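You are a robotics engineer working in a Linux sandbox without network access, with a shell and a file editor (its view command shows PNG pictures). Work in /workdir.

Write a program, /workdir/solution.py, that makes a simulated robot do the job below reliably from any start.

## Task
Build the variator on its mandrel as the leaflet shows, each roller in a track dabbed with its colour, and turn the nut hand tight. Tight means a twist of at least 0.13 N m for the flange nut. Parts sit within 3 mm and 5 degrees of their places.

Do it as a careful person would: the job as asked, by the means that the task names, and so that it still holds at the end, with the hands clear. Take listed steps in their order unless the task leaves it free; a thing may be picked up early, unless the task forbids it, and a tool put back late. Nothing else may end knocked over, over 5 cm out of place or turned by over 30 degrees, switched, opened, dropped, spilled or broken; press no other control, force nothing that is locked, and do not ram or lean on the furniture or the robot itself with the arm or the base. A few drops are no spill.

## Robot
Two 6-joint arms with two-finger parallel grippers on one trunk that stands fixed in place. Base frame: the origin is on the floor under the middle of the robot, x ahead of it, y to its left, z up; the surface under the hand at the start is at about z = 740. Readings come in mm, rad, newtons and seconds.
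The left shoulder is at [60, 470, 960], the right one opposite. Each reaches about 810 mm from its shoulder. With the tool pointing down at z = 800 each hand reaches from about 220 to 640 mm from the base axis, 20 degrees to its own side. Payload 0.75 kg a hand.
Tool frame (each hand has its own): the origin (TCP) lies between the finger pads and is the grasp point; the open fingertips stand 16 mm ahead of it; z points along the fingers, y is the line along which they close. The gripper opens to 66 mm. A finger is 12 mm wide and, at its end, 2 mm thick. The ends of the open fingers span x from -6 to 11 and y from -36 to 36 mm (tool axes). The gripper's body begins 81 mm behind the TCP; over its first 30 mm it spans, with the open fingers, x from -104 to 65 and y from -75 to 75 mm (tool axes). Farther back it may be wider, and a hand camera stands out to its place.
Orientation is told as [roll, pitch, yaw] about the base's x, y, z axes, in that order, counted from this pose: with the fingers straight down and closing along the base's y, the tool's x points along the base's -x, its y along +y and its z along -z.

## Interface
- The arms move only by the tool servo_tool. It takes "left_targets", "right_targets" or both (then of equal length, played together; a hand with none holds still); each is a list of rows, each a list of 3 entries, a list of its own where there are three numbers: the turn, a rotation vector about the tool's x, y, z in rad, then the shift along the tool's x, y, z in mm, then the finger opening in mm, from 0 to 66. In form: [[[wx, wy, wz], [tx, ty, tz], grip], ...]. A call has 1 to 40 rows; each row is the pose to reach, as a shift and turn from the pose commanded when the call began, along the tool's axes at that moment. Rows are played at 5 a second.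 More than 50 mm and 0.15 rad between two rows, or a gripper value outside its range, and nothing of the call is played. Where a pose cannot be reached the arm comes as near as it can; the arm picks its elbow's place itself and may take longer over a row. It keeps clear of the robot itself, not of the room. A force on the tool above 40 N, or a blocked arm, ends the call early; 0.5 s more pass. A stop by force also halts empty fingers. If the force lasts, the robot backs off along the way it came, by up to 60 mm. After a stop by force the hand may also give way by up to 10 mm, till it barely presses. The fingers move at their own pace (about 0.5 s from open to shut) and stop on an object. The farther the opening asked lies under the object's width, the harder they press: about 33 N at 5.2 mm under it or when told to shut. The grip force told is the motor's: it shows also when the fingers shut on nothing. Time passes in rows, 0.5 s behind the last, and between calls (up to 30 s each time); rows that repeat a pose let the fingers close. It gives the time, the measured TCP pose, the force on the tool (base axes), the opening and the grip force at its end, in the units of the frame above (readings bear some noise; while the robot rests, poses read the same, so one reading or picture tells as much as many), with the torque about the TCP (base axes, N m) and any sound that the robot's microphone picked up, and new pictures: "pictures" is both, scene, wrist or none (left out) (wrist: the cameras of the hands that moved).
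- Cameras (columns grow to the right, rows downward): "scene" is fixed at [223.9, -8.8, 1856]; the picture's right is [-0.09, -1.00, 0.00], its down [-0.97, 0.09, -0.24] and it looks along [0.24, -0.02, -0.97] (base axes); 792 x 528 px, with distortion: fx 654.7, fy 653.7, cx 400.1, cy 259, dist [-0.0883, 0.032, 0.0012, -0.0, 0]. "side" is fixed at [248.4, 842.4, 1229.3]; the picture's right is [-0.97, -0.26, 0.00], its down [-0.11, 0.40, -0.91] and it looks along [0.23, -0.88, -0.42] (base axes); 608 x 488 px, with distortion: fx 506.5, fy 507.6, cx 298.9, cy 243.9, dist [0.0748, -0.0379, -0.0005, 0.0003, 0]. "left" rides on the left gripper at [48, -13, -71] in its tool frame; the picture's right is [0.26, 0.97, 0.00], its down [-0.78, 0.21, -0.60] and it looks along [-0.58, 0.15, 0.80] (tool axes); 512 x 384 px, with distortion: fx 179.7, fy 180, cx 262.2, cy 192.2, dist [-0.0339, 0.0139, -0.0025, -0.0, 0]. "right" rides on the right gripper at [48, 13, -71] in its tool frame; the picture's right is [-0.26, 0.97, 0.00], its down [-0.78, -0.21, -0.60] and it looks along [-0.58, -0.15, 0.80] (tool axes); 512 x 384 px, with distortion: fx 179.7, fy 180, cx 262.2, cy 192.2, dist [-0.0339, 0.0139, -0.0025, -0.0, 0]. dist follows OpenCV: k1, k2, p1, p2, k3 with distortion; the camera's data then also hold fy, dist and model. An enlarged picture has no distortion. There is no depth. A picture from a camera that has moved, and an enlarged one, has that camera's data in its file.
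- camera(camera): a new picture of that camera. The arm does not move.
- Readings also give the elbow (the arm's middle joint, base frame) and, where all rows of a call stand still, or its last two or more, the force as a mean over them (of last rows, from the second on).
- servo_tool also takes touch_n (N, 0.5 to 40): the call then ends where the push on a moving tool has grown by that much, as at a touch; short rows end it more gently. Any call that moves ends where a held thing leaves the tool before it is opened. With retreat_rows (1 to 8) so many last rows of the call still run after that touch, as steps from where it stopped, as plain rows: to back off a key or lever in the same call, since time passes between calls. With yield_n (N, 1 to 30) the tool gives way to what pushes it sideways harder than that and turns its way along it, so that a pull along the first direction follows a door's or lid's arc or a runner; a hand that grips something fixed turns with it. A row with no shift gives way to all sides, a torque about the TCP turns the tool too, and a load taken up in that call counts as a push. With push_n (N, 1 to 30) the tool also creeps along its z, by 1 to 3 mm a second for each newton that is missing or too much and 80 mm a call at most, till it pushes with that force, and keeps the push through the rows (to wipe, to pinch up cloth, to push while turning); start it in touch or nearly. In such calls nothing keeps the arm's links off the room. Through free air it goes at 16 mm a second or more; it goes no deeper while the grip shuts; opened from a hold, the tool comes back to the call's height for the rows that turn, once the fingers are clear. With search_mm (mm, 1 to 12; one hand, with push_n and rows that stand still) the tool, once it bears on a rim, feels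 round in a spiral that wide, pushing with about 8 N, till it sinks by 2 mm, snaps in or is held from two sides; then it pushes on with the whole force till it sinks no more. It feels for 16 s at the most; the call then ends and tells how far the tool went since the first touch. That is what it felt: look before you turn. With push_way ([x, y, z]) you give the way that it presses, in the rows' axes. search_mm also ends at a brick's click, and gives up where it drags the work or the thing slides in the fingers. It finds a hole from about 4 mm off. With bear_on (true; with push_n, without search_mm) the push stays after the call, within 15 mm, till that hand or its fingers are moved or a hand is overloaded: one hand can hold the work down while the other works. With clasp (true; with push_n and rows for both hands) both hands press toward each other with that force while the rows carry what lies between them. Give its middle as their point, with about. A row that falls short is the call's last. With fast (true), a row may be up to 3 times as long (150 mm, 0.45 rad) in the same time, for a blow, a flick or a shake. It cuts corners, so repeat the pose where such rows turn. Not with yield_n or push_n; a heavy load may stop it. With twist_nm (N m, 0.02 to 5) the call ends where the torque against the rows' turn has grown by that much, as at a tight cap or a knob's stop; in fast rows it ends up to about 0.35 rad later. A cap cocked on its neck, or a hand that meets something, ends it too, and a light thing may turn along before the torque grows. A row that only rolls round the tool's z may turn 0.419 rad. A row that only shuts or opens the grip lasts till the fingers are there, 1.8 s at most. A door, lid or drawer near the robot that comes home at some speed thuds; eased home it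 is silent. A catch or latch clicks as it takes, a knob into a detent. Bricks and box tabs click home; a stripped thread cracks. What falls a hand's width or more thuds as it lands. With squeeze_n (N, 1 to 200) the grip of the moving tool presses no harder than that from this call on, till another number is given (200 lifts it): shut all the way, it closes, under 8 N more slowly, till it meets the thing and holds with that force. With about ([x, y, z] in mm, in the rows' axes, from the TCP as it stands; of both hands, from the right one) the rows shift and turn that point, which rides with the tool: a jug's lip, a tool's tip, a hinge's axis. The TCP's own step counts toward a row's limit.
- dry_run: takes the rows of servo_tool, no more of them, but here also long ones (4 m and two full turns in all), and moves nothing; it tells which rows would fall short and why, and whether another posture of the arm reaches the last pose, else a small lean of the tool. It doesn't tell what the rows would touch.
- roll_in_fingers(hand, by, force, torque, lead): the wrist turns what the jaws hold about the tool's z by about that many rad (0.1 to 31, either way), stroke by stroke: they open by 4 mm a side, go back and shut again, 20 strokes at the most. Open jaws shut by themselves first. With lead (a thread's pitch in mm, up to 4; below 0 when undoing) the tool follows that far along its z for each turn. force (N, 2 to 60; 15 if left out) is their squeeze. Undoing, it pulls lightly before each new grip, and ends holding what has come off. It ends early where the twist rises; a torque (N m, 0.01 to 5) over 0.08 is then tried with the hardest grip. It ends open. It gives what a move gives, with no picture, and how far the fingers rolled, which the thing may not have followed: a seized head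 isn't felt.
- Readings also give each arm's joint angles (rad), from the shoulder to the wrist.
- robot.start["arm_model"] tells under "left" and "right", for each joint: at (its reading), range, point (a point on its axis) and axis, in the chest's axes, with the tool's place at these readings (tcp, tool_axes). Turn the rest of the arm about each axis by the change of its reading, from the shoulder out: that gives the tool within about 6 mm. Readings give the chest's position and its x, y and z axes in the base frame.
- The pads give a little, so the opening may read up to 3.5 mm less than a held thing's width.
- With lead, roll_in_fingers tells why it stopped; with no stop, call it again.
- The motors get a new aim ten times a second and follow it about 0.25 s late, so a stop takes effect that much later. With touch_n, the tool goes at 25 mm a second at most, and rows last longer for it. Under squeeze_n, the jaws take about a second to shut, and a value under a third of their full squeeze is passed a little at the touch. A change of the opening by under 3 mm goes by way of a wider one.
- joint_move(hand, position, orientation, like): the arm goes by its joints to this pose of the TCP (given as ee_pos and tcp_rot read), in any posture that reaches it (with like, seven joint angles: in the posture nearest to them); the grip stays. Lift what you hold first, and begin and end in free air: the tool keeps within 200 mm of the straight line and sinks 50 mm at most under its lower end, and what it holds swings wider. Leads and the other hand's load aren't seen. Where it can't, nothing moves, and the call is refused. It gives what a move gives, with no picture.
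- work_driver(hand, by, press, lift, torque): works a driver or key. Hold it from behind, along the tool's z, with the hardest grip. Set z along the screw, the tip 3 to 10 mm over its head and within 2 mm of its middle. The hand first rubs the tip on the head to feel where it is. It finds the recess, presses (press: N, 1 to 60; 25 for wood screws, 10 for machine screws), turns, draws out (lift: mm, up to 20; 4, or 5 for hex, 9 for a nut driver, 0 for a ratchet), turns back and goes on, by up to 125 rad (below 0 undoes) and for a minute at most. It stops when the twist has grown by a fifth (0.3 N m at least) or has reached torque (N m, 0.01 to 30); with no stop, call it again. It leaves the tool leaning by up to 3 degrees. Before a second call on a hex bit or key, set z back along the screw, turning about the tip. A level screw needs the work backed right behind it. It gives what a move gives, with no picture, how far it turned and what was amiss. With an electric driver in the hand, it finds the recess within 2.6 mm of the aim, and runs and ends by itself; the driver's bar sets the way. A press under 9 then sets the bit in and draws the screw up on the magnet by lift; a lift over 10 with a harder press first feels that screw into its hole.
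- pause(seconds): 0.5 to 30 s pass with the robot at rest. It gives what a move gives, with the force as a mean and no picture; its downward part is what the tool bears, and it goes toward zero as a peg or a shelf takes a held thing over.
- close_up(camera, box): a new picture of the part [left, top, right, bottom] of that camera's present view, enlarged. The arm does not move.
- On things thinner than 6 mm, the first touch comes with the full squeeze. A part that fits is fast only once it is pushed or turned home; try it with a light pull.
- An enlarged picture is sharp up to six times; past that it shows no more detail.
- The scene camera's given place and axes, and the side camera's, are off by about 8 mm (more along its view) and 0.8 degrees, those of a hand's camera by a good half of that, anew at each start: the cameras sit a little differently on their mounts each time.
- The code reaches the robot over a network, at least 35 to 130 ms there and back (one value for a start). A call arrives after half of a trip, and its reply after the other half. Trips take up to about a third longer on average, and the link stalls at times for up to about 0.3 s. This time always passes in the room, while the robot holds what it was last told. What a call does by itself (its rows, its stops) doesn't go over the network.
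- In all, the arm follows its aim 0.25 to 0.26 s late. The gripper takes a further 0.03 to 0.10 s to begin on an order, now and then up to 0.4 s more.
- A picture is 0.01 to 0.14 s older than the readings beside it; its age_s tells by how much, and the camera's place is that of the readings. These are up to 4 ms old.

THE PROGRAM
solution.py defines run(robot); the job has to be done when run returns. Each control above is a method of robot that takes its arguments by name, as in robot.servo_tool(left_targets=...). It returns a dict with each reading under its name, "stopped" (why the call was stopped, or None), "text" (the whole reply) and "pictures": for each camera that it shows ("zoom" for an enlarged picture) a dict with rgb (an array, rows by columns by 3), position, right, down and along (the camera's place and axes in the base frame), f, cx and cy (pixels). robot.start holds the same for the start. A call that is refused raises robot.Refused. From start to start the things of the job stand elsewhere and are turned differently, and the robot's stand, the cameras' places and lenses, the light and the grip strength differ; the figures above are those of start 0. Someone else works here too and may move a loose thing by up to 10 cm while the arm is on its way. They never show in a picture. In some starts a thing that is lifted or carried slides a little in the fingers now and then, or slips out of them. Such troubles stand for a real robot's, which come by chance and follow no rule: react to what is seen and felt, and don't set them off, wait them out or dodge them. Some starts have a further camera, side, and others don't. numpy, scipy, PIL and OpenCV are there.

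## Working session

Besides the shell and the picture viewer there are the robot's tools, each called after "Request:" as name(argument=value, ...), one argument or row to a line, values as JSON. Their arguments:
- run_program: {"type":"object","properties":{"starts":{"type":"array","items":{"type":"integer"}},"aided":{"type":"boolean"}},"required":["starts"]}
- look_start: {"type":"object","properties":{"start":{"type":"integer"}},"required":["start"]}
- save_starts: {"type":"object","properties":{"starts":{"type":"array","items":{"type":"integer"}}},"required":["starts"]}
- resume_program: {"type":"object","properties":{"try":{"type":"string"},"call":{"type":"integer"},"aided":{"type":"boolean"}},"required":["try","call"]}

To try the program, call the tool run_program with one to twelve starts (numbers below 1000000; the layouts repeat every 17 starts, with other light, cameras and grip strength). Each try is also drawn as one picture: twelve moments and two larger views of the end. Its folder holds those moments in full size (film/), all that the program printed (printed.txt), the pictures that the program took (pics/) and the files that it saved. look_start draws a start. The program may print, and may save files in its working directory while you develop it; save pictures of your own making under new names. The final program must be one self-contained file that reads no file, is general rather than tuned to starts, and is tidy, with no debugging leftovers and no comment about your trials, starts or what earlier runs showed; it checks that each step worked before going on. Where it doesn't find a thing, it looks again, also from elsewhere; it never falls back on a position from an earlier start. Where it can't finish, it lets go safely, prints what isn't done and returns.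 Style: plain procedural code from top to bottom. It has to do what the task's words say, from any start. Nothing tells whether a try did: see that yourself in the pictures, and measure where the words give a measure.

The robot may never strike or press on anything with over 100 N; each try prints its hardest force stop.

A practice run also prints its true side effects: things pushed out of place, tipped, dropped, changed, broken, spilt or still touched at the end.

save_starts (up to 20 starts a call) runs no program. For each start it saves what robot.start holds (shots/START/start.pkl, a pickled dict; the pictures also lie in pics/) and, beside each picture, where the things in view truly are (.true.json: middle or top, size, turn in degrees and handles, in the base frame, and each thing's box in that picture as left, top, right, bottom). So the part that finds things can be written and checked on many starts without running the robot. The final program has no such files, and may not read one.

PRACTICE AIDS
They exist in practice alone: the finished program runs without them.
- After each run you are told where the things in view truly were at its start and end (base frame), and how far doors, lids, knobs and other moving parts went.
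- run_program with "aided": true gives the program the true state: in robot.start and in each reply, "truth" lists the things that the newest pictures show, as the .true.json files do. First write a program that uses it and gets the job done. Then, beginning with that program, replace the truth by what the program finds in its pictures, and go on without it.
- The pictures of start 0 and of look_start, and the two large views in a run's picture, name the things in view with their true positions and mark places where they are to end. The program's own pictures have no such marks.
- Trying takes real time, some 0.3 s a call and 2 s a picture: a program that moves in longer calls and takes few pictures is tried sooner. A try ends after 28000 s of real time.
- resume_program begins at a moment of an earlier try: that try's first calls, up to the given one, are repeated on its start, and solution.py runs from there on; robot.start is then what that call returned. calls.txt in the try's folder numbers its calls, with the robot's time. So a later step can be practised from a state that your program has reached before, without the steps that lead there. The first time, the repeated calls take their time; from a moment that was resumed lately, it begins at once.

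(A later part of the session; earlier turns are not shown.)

```bash
cd /workdir; ls; wc -l dev/*.py
```

```text
boards.pkl
build.py
dev
dv.py
fing.pkl
jl.py
lg.py
meas.py
mont.py
nt.py
old
p1.py
p2.py
pics
plot.py
pul.pkl
pul2.pkl
runs
s1.py
s10.py
s11.py
s12.py
s13.py
s14.py
s2.py
s3.py
s3a.py
s3b.py
s3c.py
s3d.py
s4.py
s5.py
s6.py
s7.py
s8.py
s9.py
shots
show_truth.py
solution.py
start0
sub.py
t1.py
t2.py
t3.py
t4.py
t5.py
t6.py
t7.py
tr.py
x1.py
x2.py
x3.py
   87 dev/a_base.py
   97 dev/b_shape.py
  193 dev/c_fit.py
   85 dev/d_arm.py
  112 dev/e_parts.py
  118 dev/e_world.py
  132 dev/f_calib.py
  165 dev/g_move.py
  135 dev/g_survey.py
  176 dev/h_find.py
  230 dev/h_plan.py
  270 dev/i_do.py
   13 dev/k_run.py
   76 dev/z_log.py
 1889 total
```

```bash
cd /workdir/dev; cat a_base.py d_arm.py g_move.py
```

```text
import numpy as np
import cv2
from scipy.optimize import lsq_linear
from scipy.spatial.transform import Rotation

cv2.setNumThreads(1)
UP = np.array([0.0, 0.0, 1.0])
DOWN = np.diag([-1.0, 1.0, -1.0])
TABLE = 740.0
HANDS = ("left", "right")
SHOULDER = {"left": np.array([60.0, 470.0, 960.0]), "right": np.array([60.0, -470.0, 960.0])}
SIGN = {"left": np.array([-1, 1, 1, -1, 1, -1]), "right": np.ones(6)}
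UPPER, CRANK, FORE, HAND = 305.85, 0.19595, 300.0, 199.75
W = {}


def rz(a):
    c, s = np.cos(a), np.sin(a)
    o = 0 * c
    return np.moveaxis(np.array([[c, -s, o], [s, c, o], [o, o, o + 1]]), (0, 1), (-2, -1))


def ry(a):
    c, s = np.cos(a), np.sin(a)
    o = 0 * c
    return np.moveaxis(np.array([[c, o, s], [o, o + 1, o], [-s, o, c]]), (0, 1), (-2, -1))


def turn(v):
    return cv2.Rodrigues(np.array(v, float))[0]


def rotvec(R):
    return Rotation.from_matrix(R).as_rotvec()


def pose(p=(0, 0, 0), R=np.eye(3)):
    p, R = np.asarray(p, float), np.asarray(R, float)
    T = np.zeros(np.broadcast_shapes(p.shape[:-1], R.shape[:-2]) + (4, 4))
    T[..., :3, :3], T[..., :3, 3], T[..., 3, 3] = R, p, 1
    return T


def inv(T):
    R = np.swapaxes(T[..., :3, :3], -1, -2)
    return pose(-(R @ T[..., :3, 3:])[..., 0], R)


def apply(T, X):
    return np.asarray(X, float) @ T[:3, :3].T + T[:3, 3]


def shifted(T, d):
    return pose(T[..., :3, 3] + d, T[..., :3, :3])


def unit(v):
    return v / (np.linalg.norm(v, axis=-1, keepdims=True) + 1e-12)


def wrap(a, period=2 * np.pi):
    return (a + period / 2) % period - period / 2


def tool_axes(yaw, tilt):
    """Fingers down, turned by yaw, their tips then swung by tilt away from the hand camera."""
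    return rz(yaw) @ ry(-tilt) @ DOWN


def forward(h, q):
    A = rz(q[..., 0])
    B = A @ ry(q[..., 1] + q[..., 2])
    R = B @ rz(q[..., 3]) @ ry(q[..., 4]) @ rz(q[..., 5])
    p = SHOULDER[h] + UPPER * (A @ ry(q[..., 1] + CRANK))[..., 2] + FORE * B[..., 2] + HAND * R[..., 2]
    return pose(p, R)


def inverse(h, T):
    """Joint angles for tool poses; a pose out of reach gives a straight elbow."""
    w = T[..., :3, 3] - HAND * T[..., :3, 2] - SHOULDER[h]
    r = np.hypot(w[..., 0], w[..., 1])
    bend = np.arccos(np.clip((r * r + w[..., 2] ** 2 - UPPER ** 2 - FORE ** 2) / (2 * UPPER * FORE), -1, 1))
    q0 = np.arctan2(w[..., 1], w[..., 0])
    q1 = np.arctan2(r, w[..., 2]) - np.arctan2(FORE * np.sin(bend), UPPER + FORE * np.cos(bend)) - CRANK
    M = np.swapaxes(rz(q0) @ ry(q1 + bend + CRANK), -1, -2) @ T[..., :3, :3]
    return np.stack([q0, q1, bend + CRANK, np.arctan2(M[..., 1, 2], M[..., 0, 2]),
                     np.arccos(np.clip(M[..., 2, 2], -1, 1)), np.arctan2(M[..., 2, 1], -M[..., 2, 0])], -1)


# ---------------------------------------------------------------- moving the arms

# q: the joints as read; lead: how far their aims lie ahead of them; way: how each last turned.
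ARM = {h: dict(way=np.zeros(6), lead=np.zeros(6), grip=66.0, held=None) for h in HANDS}
JOINT_STEP = np.array([0.1, 0.09, 0.11, 0.14, 0.14, 0.2])
STILL = np.array([1e-4, 1e-4, 2e-4, 4e-4, 4e-4, 2e-3])


class Setback(Exception):
    """A step did not go as planned."""


def take_in(reply):
    for h in HANDS:
        if h + "_ee_pos" in reply:
            R = Rotation.from_euler("xyz", reply[h + "_tcp_rot"]).as_matrix() @ DOWN
            ARM[h].update(q=inverse(h, pose(reply[h + "_ee_pos"], R)), width=reply[h + "_width"])
    return reply


def lag(q, way):
    """How far the joints' aims have to lead them, against weight and friction, when they turn the given ways."""
    load = (0.9 * UPPER * np.sin(q[1] + CRANK) + 0.5 * FORE * np.sin(q[1] + q[2])) / 400 - 0.9
    return (np.array([0, -22 - 18 * load, -11.5 - 12 * load, 0, 0, 0]) + way * np.array([4, 13.8 + 9 * load, 7, 2.7, 1.8, 4.3])) / 1000


def steps_between(h, q0, q1, stride, pace=1.0):
    T0, T1 = forward(h, np.array([q0, q1]))
    swing = np.arccos(np.clip((np.trace(T0[:3, :3].T @ T1[:3, :3]) - 1) / 2, -1, 1))
    return int(np.ceil(max(1e-6, np.linalg.norm(T1[:3, 3] - T0[:3, 3]) / stride, swing / 0.14 / pace, (np.abs(q1 - q0) / JOINT_STEP).max() / pace)))


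def play(h, aims, **options):
    """Sends joint aims as rows of the servo; steps that are too long are split."""
    arm = ARM[h]
    origin = last = arm["q"] + arm["lead"]
    rows, todo = [], list(aims)
    while todo:
        if steps_between(h, last, todo[0], 48) > 1:
            todo.insert(0, (last + todo[0]) / 2)
        else:
            last = todo.pop(0)
            rows.append(last)
    for k in range(0, len(rows), 40):
        steps = inv(forward(h, origin)) @ forward(h, np.array(rows[k:k + 40]))
        targets = [[rotvec(D[:3, :3]).tolist(), D[:3, 3].tolist(), float(arm["grip"])] for D in steps]
        reply = take_in(W["robot"].servo_tool(**{h + "_targets": targets}, **options))
        origin = rows[k:k + 40][-1]
        if reply["stopped"]:
            arm["way"], arm["lead"] = np.zeros(6), np.zeros(6)
            return reply
    arm["lead"] = np.clip(origin - arm["q"], lag(arm["q"], -1), lag(arm["q"], 1))
    return reply


def follow(h, path, stride=35, pace=0.9, **options):
    """Leads the joints through a path of readings."""
    arm = ARM[h]
    aims, last, lead, moving = [], arm["q"], arm["lead"], False
    for q in path:
        moving = np.abs(q - last) > STILL
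        arm["way"] = np.where(moving, np.sign(q - last), arm["way"])
        n = steps_between(h, last, q, stride, pace)
        for k in range(1, n + 1):
            at = last + (q - last) * moving * k / n
            lead = np.where(moving, lag(at, arm["way"]), lead)
            aims.append(at + lead)
        last = at
    before = arm["q"]
    reply = play(h, aims + aims[-1:], **options)
    if not reply["stopped"]:
        driven = moving & ((len(path) > 1) | ((arm["q"] - before) * arm["way"] > 4 * STILL))
        arm["lead"] = np.where(driven, lag(arm["q"], arm["way"]), arm["lead"])
    return reply


def stay(h, rows, **options):
    return play(h, [ARM[h]["q"] + ARM[h]["lead"]] * rows, **options)


def set_fingers(h, opening):
    ARM[h]["grip"] = float(np.clip(opening, 0, 66))
    return stay(h, 3)


# ---------------------------------------------------------------- keeping clear of things on the way

PARKED = {h: pose([330, y, 1020], DOWN) for h, y in zip(HANDS, (400, -400))}
BODY = np.array([(x, y, -81, 4) for x in (-22, -11, 0, 11, 22) for y in np.linspace(-76, 76, 13)]
                + [(x, y, -108, 5) for x in (-22, 22) for y in (-76, -50, 50, 76)]
                + [(x, y, z, 5) for x, z in ((45, -83), (54, -77), (62, -70), (69, -82), (55, -93), (34, -90)) for y in (-24, -8, 8, 24)]
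                + [(x, y, z, 5) for x, z in ((-99, -102), (-108, -122), (-77, -110), (-55, -119), (-38, -125)) for y in (-22, -7, 7, 22)]
                + [(0, 0, z, 45) for z in (-135, -165, -200)], float)


def hand_points(opening):
    """Points on the hand, each with the gap that it needs."""
    s = np.array([0, 2, 4, 7, 10, 14, 19, 25, 32, 40, 50, 62, 75, 88])[:, None, None, None]
    across, outer, side = np.linspace(0, 1, 5)[:, None, None], np.array([0, 1])[:, None], np.array([-1, 1])
    wide = np.minimum(s, 72)
    x = -1.26 - 0.369 * wide + across * (10 + 0.561 * wide)
    y = side * (opening / 2 - 0.09 + 0.105 * s + outer * np.minimum(1.74 + 0.351 * s, 22))
    return np.vstack([np.stack(np.broadcast_arrays(x, y, 15.19 - s, 0.2 + 0.035 * s), -1).reshape(-1, 4), BODY])


def part_points(part):
    """Points on a part, in its own frame."""
    return np.vstack([part["shape"]["hull"], part["shape"]["X"][::4]])


def clearance(poses, points, solids, floor=True):
    """The least gap to spare between points that ride on any of the poses and the things around."""
    poses = np.reshape(poses, (-1, 4, 4))
    X = points[:, :3] @ np.swapaxes(poses[:, :3, :3], 1, 2) + poses[:, None, :3, 3]
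    needed = points[:, 3] if points.shape[1] > 3 else np.zeros(len(points))
    return (gaps(X.reshape(-1, 3), solids, 14 + needed.max(), floor).reshape(X.shape[:2]) - needed).min()


def strain(h, T):
    """How awkward tool poses are for an arm; infinite where it does not reach them."""
    q0, q1, q2, q3, q4, q5 = np.moveaxis(joints_for(h, T), -1, 0)
    bend = q2 - CRANK
    ok = (bend > 0.47) & (bend < 2.5) & (np.abs(q0) < 1.9) & (q1 < 1.19) & (np.abs(q3) < 1.9) & (q4 > 0.3) & (q4 < 2.05) & (np.abs(q5) < 2.85)
    cost = 6 * (1 + T[..., 2, 2]) + 6 * np.maximum(0.85 - bend, 0) + 20 * np.maximum(0.6 - bend, 0) + 3 * np.maximum(0.6 - q4, 0) + 0.4 * q3 ** 2 + 0.1 * q5 ** 2
    return np.where(ok, cost, np.inf)


def within_reach(h, T):
    """The pose, drawn in toward the shoulder as far as it has to be."""
    wrist = T[:3, 3] - HAND * T[:3, 2] - SHOULDER[h]
    beyond = np.hypot(*wrist[:2]) - np.sqrt(592 ** 2 - wrist[2] ** 2)
    return shifted(T, -max(beyond, 0) * unit(wrist * [1, 1, 0]))


def plumb(h, T, rise):
    """The joints along the way straight up from a pose."""
    return [joints_for(h, within_reach(h, shifted(T, z * UP))) for z in np.linspace(0, rise, int(abs(rise) / 18) + 2)]


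def here(h):
    return tool_pose(h, ARM[h]["q"])


def go_on(reply):
    if reply["stopped"]:
        raise Setback(reply["stopped"])
    return reply


def go(h, path, **options):
    return go_on(follow(h, path, **options))


def is_parked(h):
    return np.linalg.norm(here(h)[:3, 3] - PARKED[h][:3, 3]) < 60


def travel(h, T, **options):
    """Moves one hand to a pose, once the other is out of the way."""
    for other in HANDS:
        if other != h and not is_parked(other):
            carry(other, PARKED[other])
    return carry(h, T, **options)


def carry(h, T, **options):
    """Up, across and down, no higher than the things between require."""
    start, part = here(h), ARM[h]["held"]
    points, solids = hand_points(ARM[h]["width"]), others(part)
    if part:
        points = np.vstack([points, np.insert(apply(part["in_hand"], part_points(part)), 3, 0, 1)])
    for z in np.arange(max(start[2, 3], T[2, 3]), 1200, 15):
        rise, fall = plumb(h, start, z - start[2, 3]), plumb(h, T, z - T[2, 3])[::-1]
        across = np.linspace(rise[-1], fall[0], 2 * steps_between(h, rise[-1], fall[0], 30) + 1)
        poses = tool_pose(h, across)
        ends = min(clearance(poses[[0, -1]], points, solids), 12)
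        if z > 1020 or (ends > 4 and clearance(poses, points, solids) > ends - 2):
            break
    path = rise[1:] * int(z > start[2, 3] + 2) + fall[:1] + fall[1:] * int(z > T[2, 3] + 2)
    return go(h, path, stride=28 if part else 40, **options)


def settle(h, T, point, slant):
    """Brings a point of the tool down to where it is at the pose T; gives what is missing.

    The joints stick, and more so when they turn back, so the hand comes in a little from the side and each joint keeps its way."""
    arm = ARM[h]
    back = UP + slant * np.cross(UP, unit((T[:3, 3] - SHOULDER[h]) * [1, 1, 0])) * (arm["way"][0] or 1)
    above = here(h)[2, 3] - T[2, 3] - 13
    path = plumb(h, shifted(T, 13 * back), max(above, 0))[::-1][1:]
    go(h, path + [joints_for(h, shifted(T, z * back)) for z in (9, 5.5)], stride=12)
    weight, way = 1 / np.array([0.2, 0.2, 0.3, 0.006, 0.006, 0.006]), arm["way"] * [1, 1, 1, 0, 1, 0]
    for share in (0.6, 0.8, 1, 1, 0):
        miss = mismatch(T, tool_pose(h, arm["q"] + 1e-4 * np.eye(7, 6, -1)), point)
        if miss[0, 2] > 12:
            raise Setback("the hand met something on its way down")
        J = ((miss[1:] - miss[0]).T / 1e-4)[:, [0, 1, 2, 4]]
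        change = np.zeros(6)
        change[[0, 1, 2, 4]] = lsq_linear(J * weight[:, None], -miss[0] * weight, (np.where(way[[0, 1, 2, 4]] > 0, 0, -np.inf), np.where(way[[0, 1, 2, 4]] < 0, 0, np.inf)), method="bvls").x
        say("   ", share, miss[0] * [1, 1, 1, 1e3, 1e3, 1e3], change * 1e3, way)  #D
        if not share or np.linalg.norm((J @ change[[0, 1, 2, 4]])[:3]) < 0.35:
            return -miss[0, :3]
        go_on(play(h, [arm["q"] + arm["lead"] + share * change] * 2, touch_n=25))


# ---------------------------------------------------------------- taking pictures

def zoom(h, box):
    picture = W["robot"].close_up(camera=h, box=[int(b) for b in box])["pictures"]["zoom"]
    return dict(hand_view(h, picture), n=picture["n"])  #D
    return hand_view(h, picture)


def look(h, X, radius):
    """An enlarged picture of what lies within the radius of a point."""
    lens = W["lens", h]
    u, depth = project(dict(lens, T=here(h) @ mount(h)), np.array(X, float))
    off = (u - lens["c"]) / lens["f"]
    u = lens["c"] + lens["f"] * off * (1 - 0.025 * min(off @ off, 4))
    half = np.clip(lens["f"] * radius / max(depth, radius) * np.sqrt(1 + off @ off), 32, 186) * np.array([4 / 3, 1])
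    u = np.clip(u, half + 1, lens["size"] - half - 1)
    return zoom(h, np.r_[u - half, u + half])


def viewpoint(h, X, distance, lowest, earlier=(), spare=20):
    """A pose from which a hand's camera has a good view of a point, unlike the earlier ones: (cost, pose)."""
    facing = np.arctan2(*(X - SHOULDER[h])[1::-1])
    yaw, tilt, far = (a.ravel() for a in np.meshgrid(facing + np.radians(np.arange(-90, 91, 15)), np.radians([-15, 0, 15, 30, 42]), [1, 1.25, 1.6, 2, 2.6]))
    R = tool_axes(yaw, tilt)
    eye = CAL[h]["mount"][:3, 3]
    sight = R @ unit(np.array([-0.17, -0.006 * eye[1], 1.0]))
    poses = pose(X - sight * (far * distance)[:, None] - R @ eye, R)
    cost = 0.5 * strain(h, poses) + 5 * np.log(far) + 3 * (1 + sight[:, 2]) + np.where(poses[:, 2, 3] < lowest, np.inf, 0)
    for T in earlier:
        cost += 5 * np.exp(-(np.linalg.norm(poses[:, :3, :3] - T[:3, :3], axis=(1, 2)) / 0.9) ** 2)
    points, solids = hand_points(66), others()
    if LEAFLET["T"] is None:
        cost[poses[:, 0, 3] > 560] = np.inf
    ring = X + 14 * np.array([(1, 0, 0), (0, 1, 0), (-1, 0, 0), (0, -1, 0)])
    around = [(m, T) for m, T in solids if np.linalg.norm(apply(T, m["middle"]) - X) > 30]
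    best = np.inf, None
    for k in np.argsort(cost):
        if cost[k] >= best[0]:
            break
        if clearance(poses[k], points + [0, 0, 0, spare], solids) > 0:
            blocked = sum(hidden(m, apply(inv(T), ring), apply(inv(T) @ poses[k], eye)) for m, T in around if m["radius"] > 20) > 0
            best = min(best, (cost[k] + 4 * np.mean(blocked), poses[k]), key=lambda b: b[0])
    return best
```

```bash
cd /workdir/dev; cat i_do.py k_run.py z_log.py; cat ../x2.py x2.py 2>/dev/null
```

```text
# ---------------------------------------------------------------- watching the parts and the work

def alike(k, poses, T):
    """Of the poses and those that look the same for a kind of part, the one nearest to T."""
    poses = (np.reshape(poses, (-1, 1, 4, 4)) @ k["same"]).reshape(-1, 4, 4)
    return poses[np.linalg.norm(mismatch(T, poses, k["shape"]["middle"]) * [1, 1, 1, 20, 20, 20], axis=1).argmin()]


def apart(part, T):
    """By how many mm a pose differs from the one believed for a part."""
    return np.linalg.norm(mismatch(part["T"], T, part["shape"]["middle"]) * [1, 1, 1, 25, 25, 25])


def see_loose(h, part):
    """Looks at a part that lies under the hand and corrects its pose; gives by how much."""
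    k, X = part["kind"], middle_of(part)
    v = look(h, X, k["shape"]["radius"] + 12)
    score, T = match([v], k, [part["T"]], 8, others(part))
    if score < 0.62:
        score, T = max((score, T), match([v], k, rest_guesses(k, X), 14, others(part)), key=lambda r: r[0])
    note("loose " + k["name"], v, [(k["shape"], T)], score)  #D
    if score < 0.48:
        part["T"] = None
        raise Setback("the " + k["name"] + " is not where it was")
    T = alike(k, T, part["T"])
    say("  moved", mismatch(part["T"], T, k["shape"]["middle"]) * [1, 1, 1, 57, 57, 57])  #D
    change, part["T"] = apart(part, T), T
    return change


def see_held(h):
    """Looks how the part sits in the fingers; gives by how much that differs from what was believed."""
    part = ARM[h]["held"]
    k, m = part["kind"], part["shape"]
    part["T"] = here(h) @ part["in_hand"]
    v = look(h, middle_of(part), m["radius"] + 7)
    part["T"], solids = v["tool"] @ part["in_hand"], others(part)
    axes = np.kron(np.eye(2), v["tool"][:3, :3])
    belief = axes @ np.diag(1 / np.r_[1.5, 0.4, 1.5, np.radians([2, 8, 3])] ** 2) @ axes.T
    starts = [part["T"] @ pose(R=rz(np.radians(a))) for a in ((0, -5, 5) if k is GEAR else (0,))]
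    score, T = best_fit([v], m, starts, solids, belief, share=0.4)
    if score < 0.55:
        pad = apply(v["tool"], part["grip"]["pad"])
        guesses = [nudge(G, np.r_[0, 0, 0, a * v["tool"][:3, 1]], pad) for G in starts for a in np.radians(np.arange(-45, 46, 7.5))]
        starts = [G for _, G in search(v, m, guesses, 6, solids, 3)[:5]] or starts
        score, T = max((score, T), best_fit([v], m, starts, solids, belief / 4, share=0.4), key=lambda r: r[0])
    note("held " + k["name"], v, [(m, T)], score)  #D
    if score < 0.35:
        return 0.0
    say("  slid", mismatch(part["in_hand"], inv(v["tool"]) @ T, m["middle"]) * [1, 1, 1, 57, 57, 57], "width", ARM[h]["width"])  #D
    change = apart(part, T)
    part.update(T=T, in_hand=inv(v["tool"]) @ T)
    part["grip"] = dict(part["grip"], G=inv(part["in_hand"]))
    return change


def move_work(T):
    """Takes the mandrel, with all that is on it, to stand at T."""
    step = T @ inv(MANDREL["T"])
    for thing in [MANDREL] + [p for p in PARTS if p["seated"]]:
        thing["T"] = step @ thing["T"]


def see_work(h):
    """Looks at the mandrel and what turns on it, and corrects their poses."""
    v = look(h, apply(MANDREL["T"], [0, 0, 70]), 85)
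    score, T = best_fit([v], MANDREL["shape"], [MANDREL["T"]], others(MANDREL), spread(1, 0.2, 0.03, 1), share=0.1)
    note("work mandrel", v, [(MANDREL["shape"], T)], score)  #D
    say("  off", mismatch(MANDREL["T"], T, np.zeros(3)) * [1, 1, 1, 57, 57, 57])  #D
    if score < 0.45:
        raise Setback("the mandrel is not where it was")
    move_work(T)
    for part in [p for p in PARTS if p["seated"] and is_any(p["kind"], PULLEY, PLATE)]:
        starts = [part["T"] @ pose(R=rz(np.radians(a))) for a in (0, -3, 3, -7, 7)]
        score, T = best_fit([v], part["shape"], starts, others(part), spread(0.5, 0.2, 0.3, 5), share=0.1)
        note("work " + part["kind"]["name"], v, [(part["shape"], T)], score)  #D
        say("  off", mismatch(part["T"], T, np.zeros(3)) * [1, 1, 1, 57, 57, 57])  #D
        if score > 0.45:
            step = T @ inv(part["T"])
            for p in [part] + [p for p in parts_of(ROLLER if part["kind"] is PULLEY else SLIDER) if p["seated"]]:
                p["T"] = step @ p["T"]
    return v


def read_dabs(h):
    """Notes which colour each track of the seated pulley face is dabbed with."""
    face, blueness, earlier = parts_of(PULLEY)[0], np.zeros(6), []
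    while np.count_nonzero(blueness) < 5 and len(earlier) < 4:
        earlier.append(viewpoint(h, middle_of(face), 190, 900, earlier)[1])
        travel(h, earlier[-1])
        v = see_work(h)
        for n, a in enumerate(TRACKS):
            X = apply(face["T"] @ pose(R=rz(a)), DAB + 2.2 * np.array([(0, 0, 0), (0, 1, 0), (0, -1, 0), (0.74, 0, 0.68), (-0.74, 0, -0.68)]) + 0.2 * UP)
            X = X[in_sight(v, X, others())]
            if len(X) > 1:
                blueness[n] += np.diff(tint(np.median(sample(v, project(v, X)[0][None])[0], 0)))[0]
    say("dabs", blueness)  #D
    face["dabs"] = ["blue" if b > np.median(blueness) else "yellow" for b in blueness]


def see_seated(h, part, goal):
    """Looks whether a part that was let go has reached its seat."""
    k, m = part["kind"], part["shape"]
    part["T"] = goal
    v = look(h, middle_of(part), m["radius"] + 12)
    starts = [shifted(goal, z * UP) for z in (0, 2, 5)]
    score, T = best_fit([v], m, starts, others(part), spread(1 if is_any(k, ROLLER, SLIDER) else 0.4, 3, 3, 5), share=0.2)
    note("seated " + k["name"], v, [(m, T)], score)  #D
    miss = mismatch(goal, T, m["middle"])
    say("  off", miss * [1, 1, 1, 57, 57, 57])  #D
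    part.update(T=shifted(T, -miss[2] * UP), seated=True)


# ---------------------------------------------------------------- handling the parts

def rise(h, height, **options):
    return go(h, plumb(h, here(h), height)[1:], stride=15, **options)


def descend(h, T, point, slant=0.12, near=1.3):
    """Brings the tool down to a pose, and tries anew where it lands too far off."""
    for _ in range(4):
        miss = settle(h, T, point, slant)
        say("  settled", miss)  #D
        if miss[2] < -1.5:
            raise Setback("the hand met something on its way down")
        if np.hypot(*miss[:2]) < near:
            return


def creep(h, point, to, force=4.5):
    """Lets a point of the tool creep down toward a place till it meets something; gives how far above the place it ends."""
    arm = ARM[h]
    while True:
        at, lead = apply(here(h), point), arm["lead"]
        left = at[2] - to[2]
        way = unit(np.append((to - at)[:2], -np.clip(left, 15, 25))) @ forward(h, arm["q"] + lead)[:3, :3]
        reply = go_on(stay(h, int(np.clip(left / 3 + 2, 3, 8)), push_n=force, push_way=way.tolist()))
        arm["lead"] = lead
        went = at[2] - apply(here(h), point)[2]
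        if left - went < -1.5 or went < 0.4:
            say("  crept to", apply(here(h), point) - to, "force", reply[h + "_ft_force"])  #D
            return left - went


def close_on(h, width):
    set_fingers(h, 0)
    say("  closed", ARM[h]["width"], "for", width)  #D
    if not width - 4.5 < ARM[h]["width"] < width + 1.5:
        raise Setback("the fingers did not close on the part")


def way_out(part):
    """The shift to the side that a part needs before it can be lifted past its neighbours."""
    solids = [(p["shape"], p["T"]) for p in PARTS if p is not part and p["T"] is not None and not p["seated"]]
    shifts = [np.zeros(3)] + [8 * rz(a)[:, 0] for a in np.arange(8) * np.pi / 4]
    room = [clearance(shifted(part["T"], d + np.arange(2, 30, 1.5)[:, None] * UP), part_points(part), solids, floor=False) for d in shifts]
    return shifts[0 if room[0] > 0 else np.argmax(room)]


def pick(part, leg):
    """Takes a part up, unless a close look shows that it needs another grip."""
    h, grip = leg["hand"], leg["grip"]
    ARM[h]["grip"] = min(leg["opening"], 66)
    travel(h, within_reach(h, shifted(skewed(part, leg["skew"]) @ grip["G"], 40 * UP)))
    if see_loose(h, part) > 3.5:
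        return
    descend(h, skewed(part, leg["skew"]) @ grip["G"], grip["pad"])
    close_on(h, grip["width"])
    in_hand = inv(here(h)) @ skewed(part, leg["skew"])
    in_hand[1, 3] = inv(grip["G"])[1, 3]
    part.update(in_hand=in_hand, grip=grip)
    ARM[h]["held"] = part
    aside = way_out(part)
    if aside.any():
        go(h, [joints_for(h, shifted(here(h), aside + UP))], stride=4)
    rise(h, 35)
    see_held(h)


def let_go(h, opening, height):
    set_fingers(h, opening)
    ARM[h]["held"] = None
    rise(h, height)


def put_aside(part, leg):
    """Puts the held part down on the table, to be taken up another way."""
    h, k = leg["hand"], part["kind"]
    travel(h, within_reach(h, shifted(leg["to"] @ inv(part["in_hand"]), 35 * UP)))
    if see_held(h) > 3.5:
        return
    point = apply(part["in_hand"], k["shape"]["middle"])
    descend(h, shifted(leg["to"] @ inv(part["in_hand"]), (leg["lift"] + 3) * UP), point)
    creep(h, point, apply(leg["to"], k["shape"]["middle"]))
    let_go(h, leg["release"], 40)
    R = min((leg["to"][:3, :3] @ R.T for R, _ in k["rests"]), key=lambda R: -R[2, 2])
    part["T"] = resting(k["shape"], turn(np.cross(R[:, 2], UP)) @ leg["to"][:3, :3], apply(leg["to"], k["shape"]["middle"]))


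def fit_on(part, leg):
    """Lowers the held part onto its seat and lets it go."""
    h, k = leg["hand"], part["kind"]
    travel(h, within_reach(h, shifted(leg["to"] @ inv(part["in_hand"]), rise_over(k) * UP)))
    slid = see_held(h)
    see_work(h)
    goal = alike(k, goals_for(part), leg["to"])
    if slid > 3.5 or np.linalg.norm((goal - leg["to"])[:3, 3]) > 5:
        return
    foot = apply(inv(goal), np.append(apply(goal, k["shape"]["middle"])[:2], apply(goal, k["shape"]["hull"])[:, 2].min()))
    over = shifted(goal, (k["mouth"] - k["seat"] + 1.5) * UP)
    descend(h, over @ inv(part["in_hand"]), apply(part["in_hand"], foot), 0.28, 0.45 if is_any(k, ROLLER, SLIDER) else 0.8)
    see_held(h)
    if k is SLIDER:
        plate = parts_of(PLATE)[0]["T"]
        goal = alike(k, [plate @ pose(R=rz(n * THIRD)) @ pose([44, 0, k["seat"] - PLATE["seat"]]) for n in range(3)], goal)
    left = creep(h, apply(part["in_hand"], foot), apply(goal, foot))
    say("  left", left, "lift", leg["lift"])  #D
    if left > leg["lift"] + 5:
        raise Setback("the " + k["name"] + " does not go down")
    let_go(h, leg["release"], max(40, 150 + TABLE - apply(here(h), part["grip"]["pad"])[2]))
    see_seated(h, part, goal)
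    if k is PULLEY:
        read_dabs(h)


def spin(angle):
    """Turns the pulley face on its boss, so that the next place to fill comes within reach."""
    plate = parts_of(PLATE)[0]
    part, holds = (plate, PLATE["grips"]) if plate["seated"] else (parts_of(PULLEY)[0], RIM_GRIPS)
    stroke = plan_stroke(part, holds, angle)
    h, grip = stroke["hand"], stroke["grip"]
    say("spin", h, np.degrees(stroke["angle"]), "of", np.degrees(angle))  #D
    ARM[h]["grip"] = stroke["opening"]
    travel(h, within_reach(h, shifted(part["T"] @ grip["G"], 35 * UP)))
    see_work(h)
    descend(h, part["T"] @ grip["G"], grip["pad"])
    close_on(h, grip["width"])
    start = here(h)
    go(h, list(joints_for(h, about_shaft(np.linspace(0, stroke["angle"], int(abs(stroke["angle"]) / 0.07) + 2)[1:]) @ start)))
    spin_model(yaw_of(here(h) @ inv(start)))
    let_go(h, stroke["opening"], 35)
    see_work(h)


def advance(k):
    """Does the next thing that brings a part of this kind nearer to its seat."""
    for h in HANDS:
        part = ARM[h]["held"]
        if part:
            leg = plan(part, goals_for(part), (h, part["grip"]))
            say("PUT", k["name"], h, leg.get("home"), leg["cost"], leg.get("lift"), leg.get("release"))  #D
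            if leg["cost"] == np.inf:
                raise Setback("no way to go on with the " + k["name"])
            return fit_on(part, leg) if leg["home"] else put_aside(part, leg)
    move = next_move(k)
    say("MOVE", k["name"], move.get("hand"), move["cost"], len(move.get("legs", [])), move.get("opening"))  #D
    if move["cost"] == np.inf:
        raise Setback("no way to take the " + k["name"])
    return spin(move["turn"]) if "turn" in move else pick(move["part"], move)


def build():
    for k in KINDS[:-1]:
        for _ in range(12 * len(parts_of(k))):
            if not all(p["seated"] for p in parts_of(k)):
                checkpoint(k["name"])  #D
                advance(k)


def run(robot):
    robot = Logged(robot)  #D
    W["robot"] = robot
    take_in(robot.start)
    for h in HANDS:
        picture = robot.start["pictures"][h]
        W["lens", h] = dict(f=picture["f"], c=np.array([picture["cx"], picture["cy"]]), size=np.array([512, 384]))
        note_mount(h, robot.start)
    survey()
    checkpoint("survey")
    print([k["name"] for k in missing_kinds()])


import pickle, time, os


class Logged:
    def __init__(self, robot):
        self.robot, self.start, self.Refused, self.n, self.calls, self.t = robot, robot.start, robot.Refused, 0, 0, 0
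        self.keep('start', {}, robot.start)

    def keep(self, tag, kw, r):
        d = {k: v for k, v in r.items() if k not in ('pictures',)}
        self.t = r.get('time_s', self.t)
        d['pictures'] = {c: {k: v for k, v in p.items() if k != 'rgb'} for c, p in r.get('pictures', {}).items()}
        d.update(tag=tag, args=kw, files={}, call=self.calls, cpu=time.process_time(), wall=time.time())
        for c, p in r.get('pictures', {}).items():
            if c == 'zoom':
                self.n += 1
                d['files'][c] = f = 'v%03d.png' % self.n
                cv2.imwrite(f, p['rgb'][..., ::-1], [cv2.IMWRITE_PNG_COMPRESSION, 1])
                p['n'] = self.n
        pickle.dump(d, open('log.pkl', 'ab'))

    def __getattr__(self, name):
        def call(**kw):
            r = getattr(self.robot, name)(**kw)
            self.calls += 1
            self.keep(name, kw, r)
            return r
        return call


def state():
    return dict(CAL=CAL, ARM={h: dict(a, held=None if a['held'] is None else [p is a['held'] for p in PARTS].index(True)) for h, a in ARM.items()},
                W={k: v for k, v in W.items() if k != 'robot' and k != 'table'},
                sightings=[dict(s, thing=[t is s['thing'] for t in THINGS].index(True)) for s in SIGHTINGS],
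                things=[{k: v for k, v in t.items() if k not in ('shape', 'kind', 'views')} for t in THINGS])


def restore(s):
    for h in HANDS:
        CAL[h].update(s['CAL'][h]); ARM[h].update(s['ARM'][h])
        if ARM[h]['held'] is not None: ARM[h]['held'] = PARTS[ARM[h]['held']]
    W.update(s['W'])
    for t, u in zip(THINGS, s['things']): t.update(u)
    SIGHTINGS[:] = [dict(u, thing=THINGS[u['thing']]) for u in s.get('sightings', [])]
    W['table'] = s.get('table')


def resume(robot, path):
    robot = Logged(robot)
    restore(pickle.load(open(path, 'rb')))
    W['robot'] = robot
    robot.calls = int(path[-8:-4])
    return robot


def say(*a):
    r = W['robot']
    line = ' '.join(np.array2string(np.asarray(x, float), precision=2, suppress_small=True, max_line_width=200) if isinstance(x, (np.ndarray, list, tuple, float, np.floating)) else str(x) for x in a)
    open('trace.txt', 'a').write('%4d %5.0f %s\n' % (r.calls, r.t, line))


def note(tag, v, items, score, **kw):
    r = W['robot']
    say(tag, 'v%s' % (v or {}).get('n', ''), score)
    if v is not None and 'n' in v:
        pickle.dump(dict(tag=tag, n=v['n'], call=r.calls, score=score, view={k: x for k, x in v.items() if isinstance(k, str) and k not in ('rgb', 'fingers')},
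                         items=[([i for i, t in enumerate(THINGS) if t['shape'] is m][0], T) for m, T in items], things=[t['T'] for t in THINGS], **kw), open('notes.pkl', 'ab'))
    elif v is not None:
        cv2.imwrite('map%03d.png' % r.calls, (v['rgb'] // 64).astype(np.uint8)[..., ::-1])


def checkpoint(tag):
    say('CHECKPOINT', tag, 'cpu', time.process_time())
    pickle.dump(dict(state(), table=W.get('table')), open('ck%04d.pkl' % W['robot'].calls, 'wb'))
def run(robot):
    resume(robot, '/workdir/runs/018_start46/ck0083.pkl')
    try:
        build()
    except Setback as e:
        say('SETBACK', e); print(e)
```

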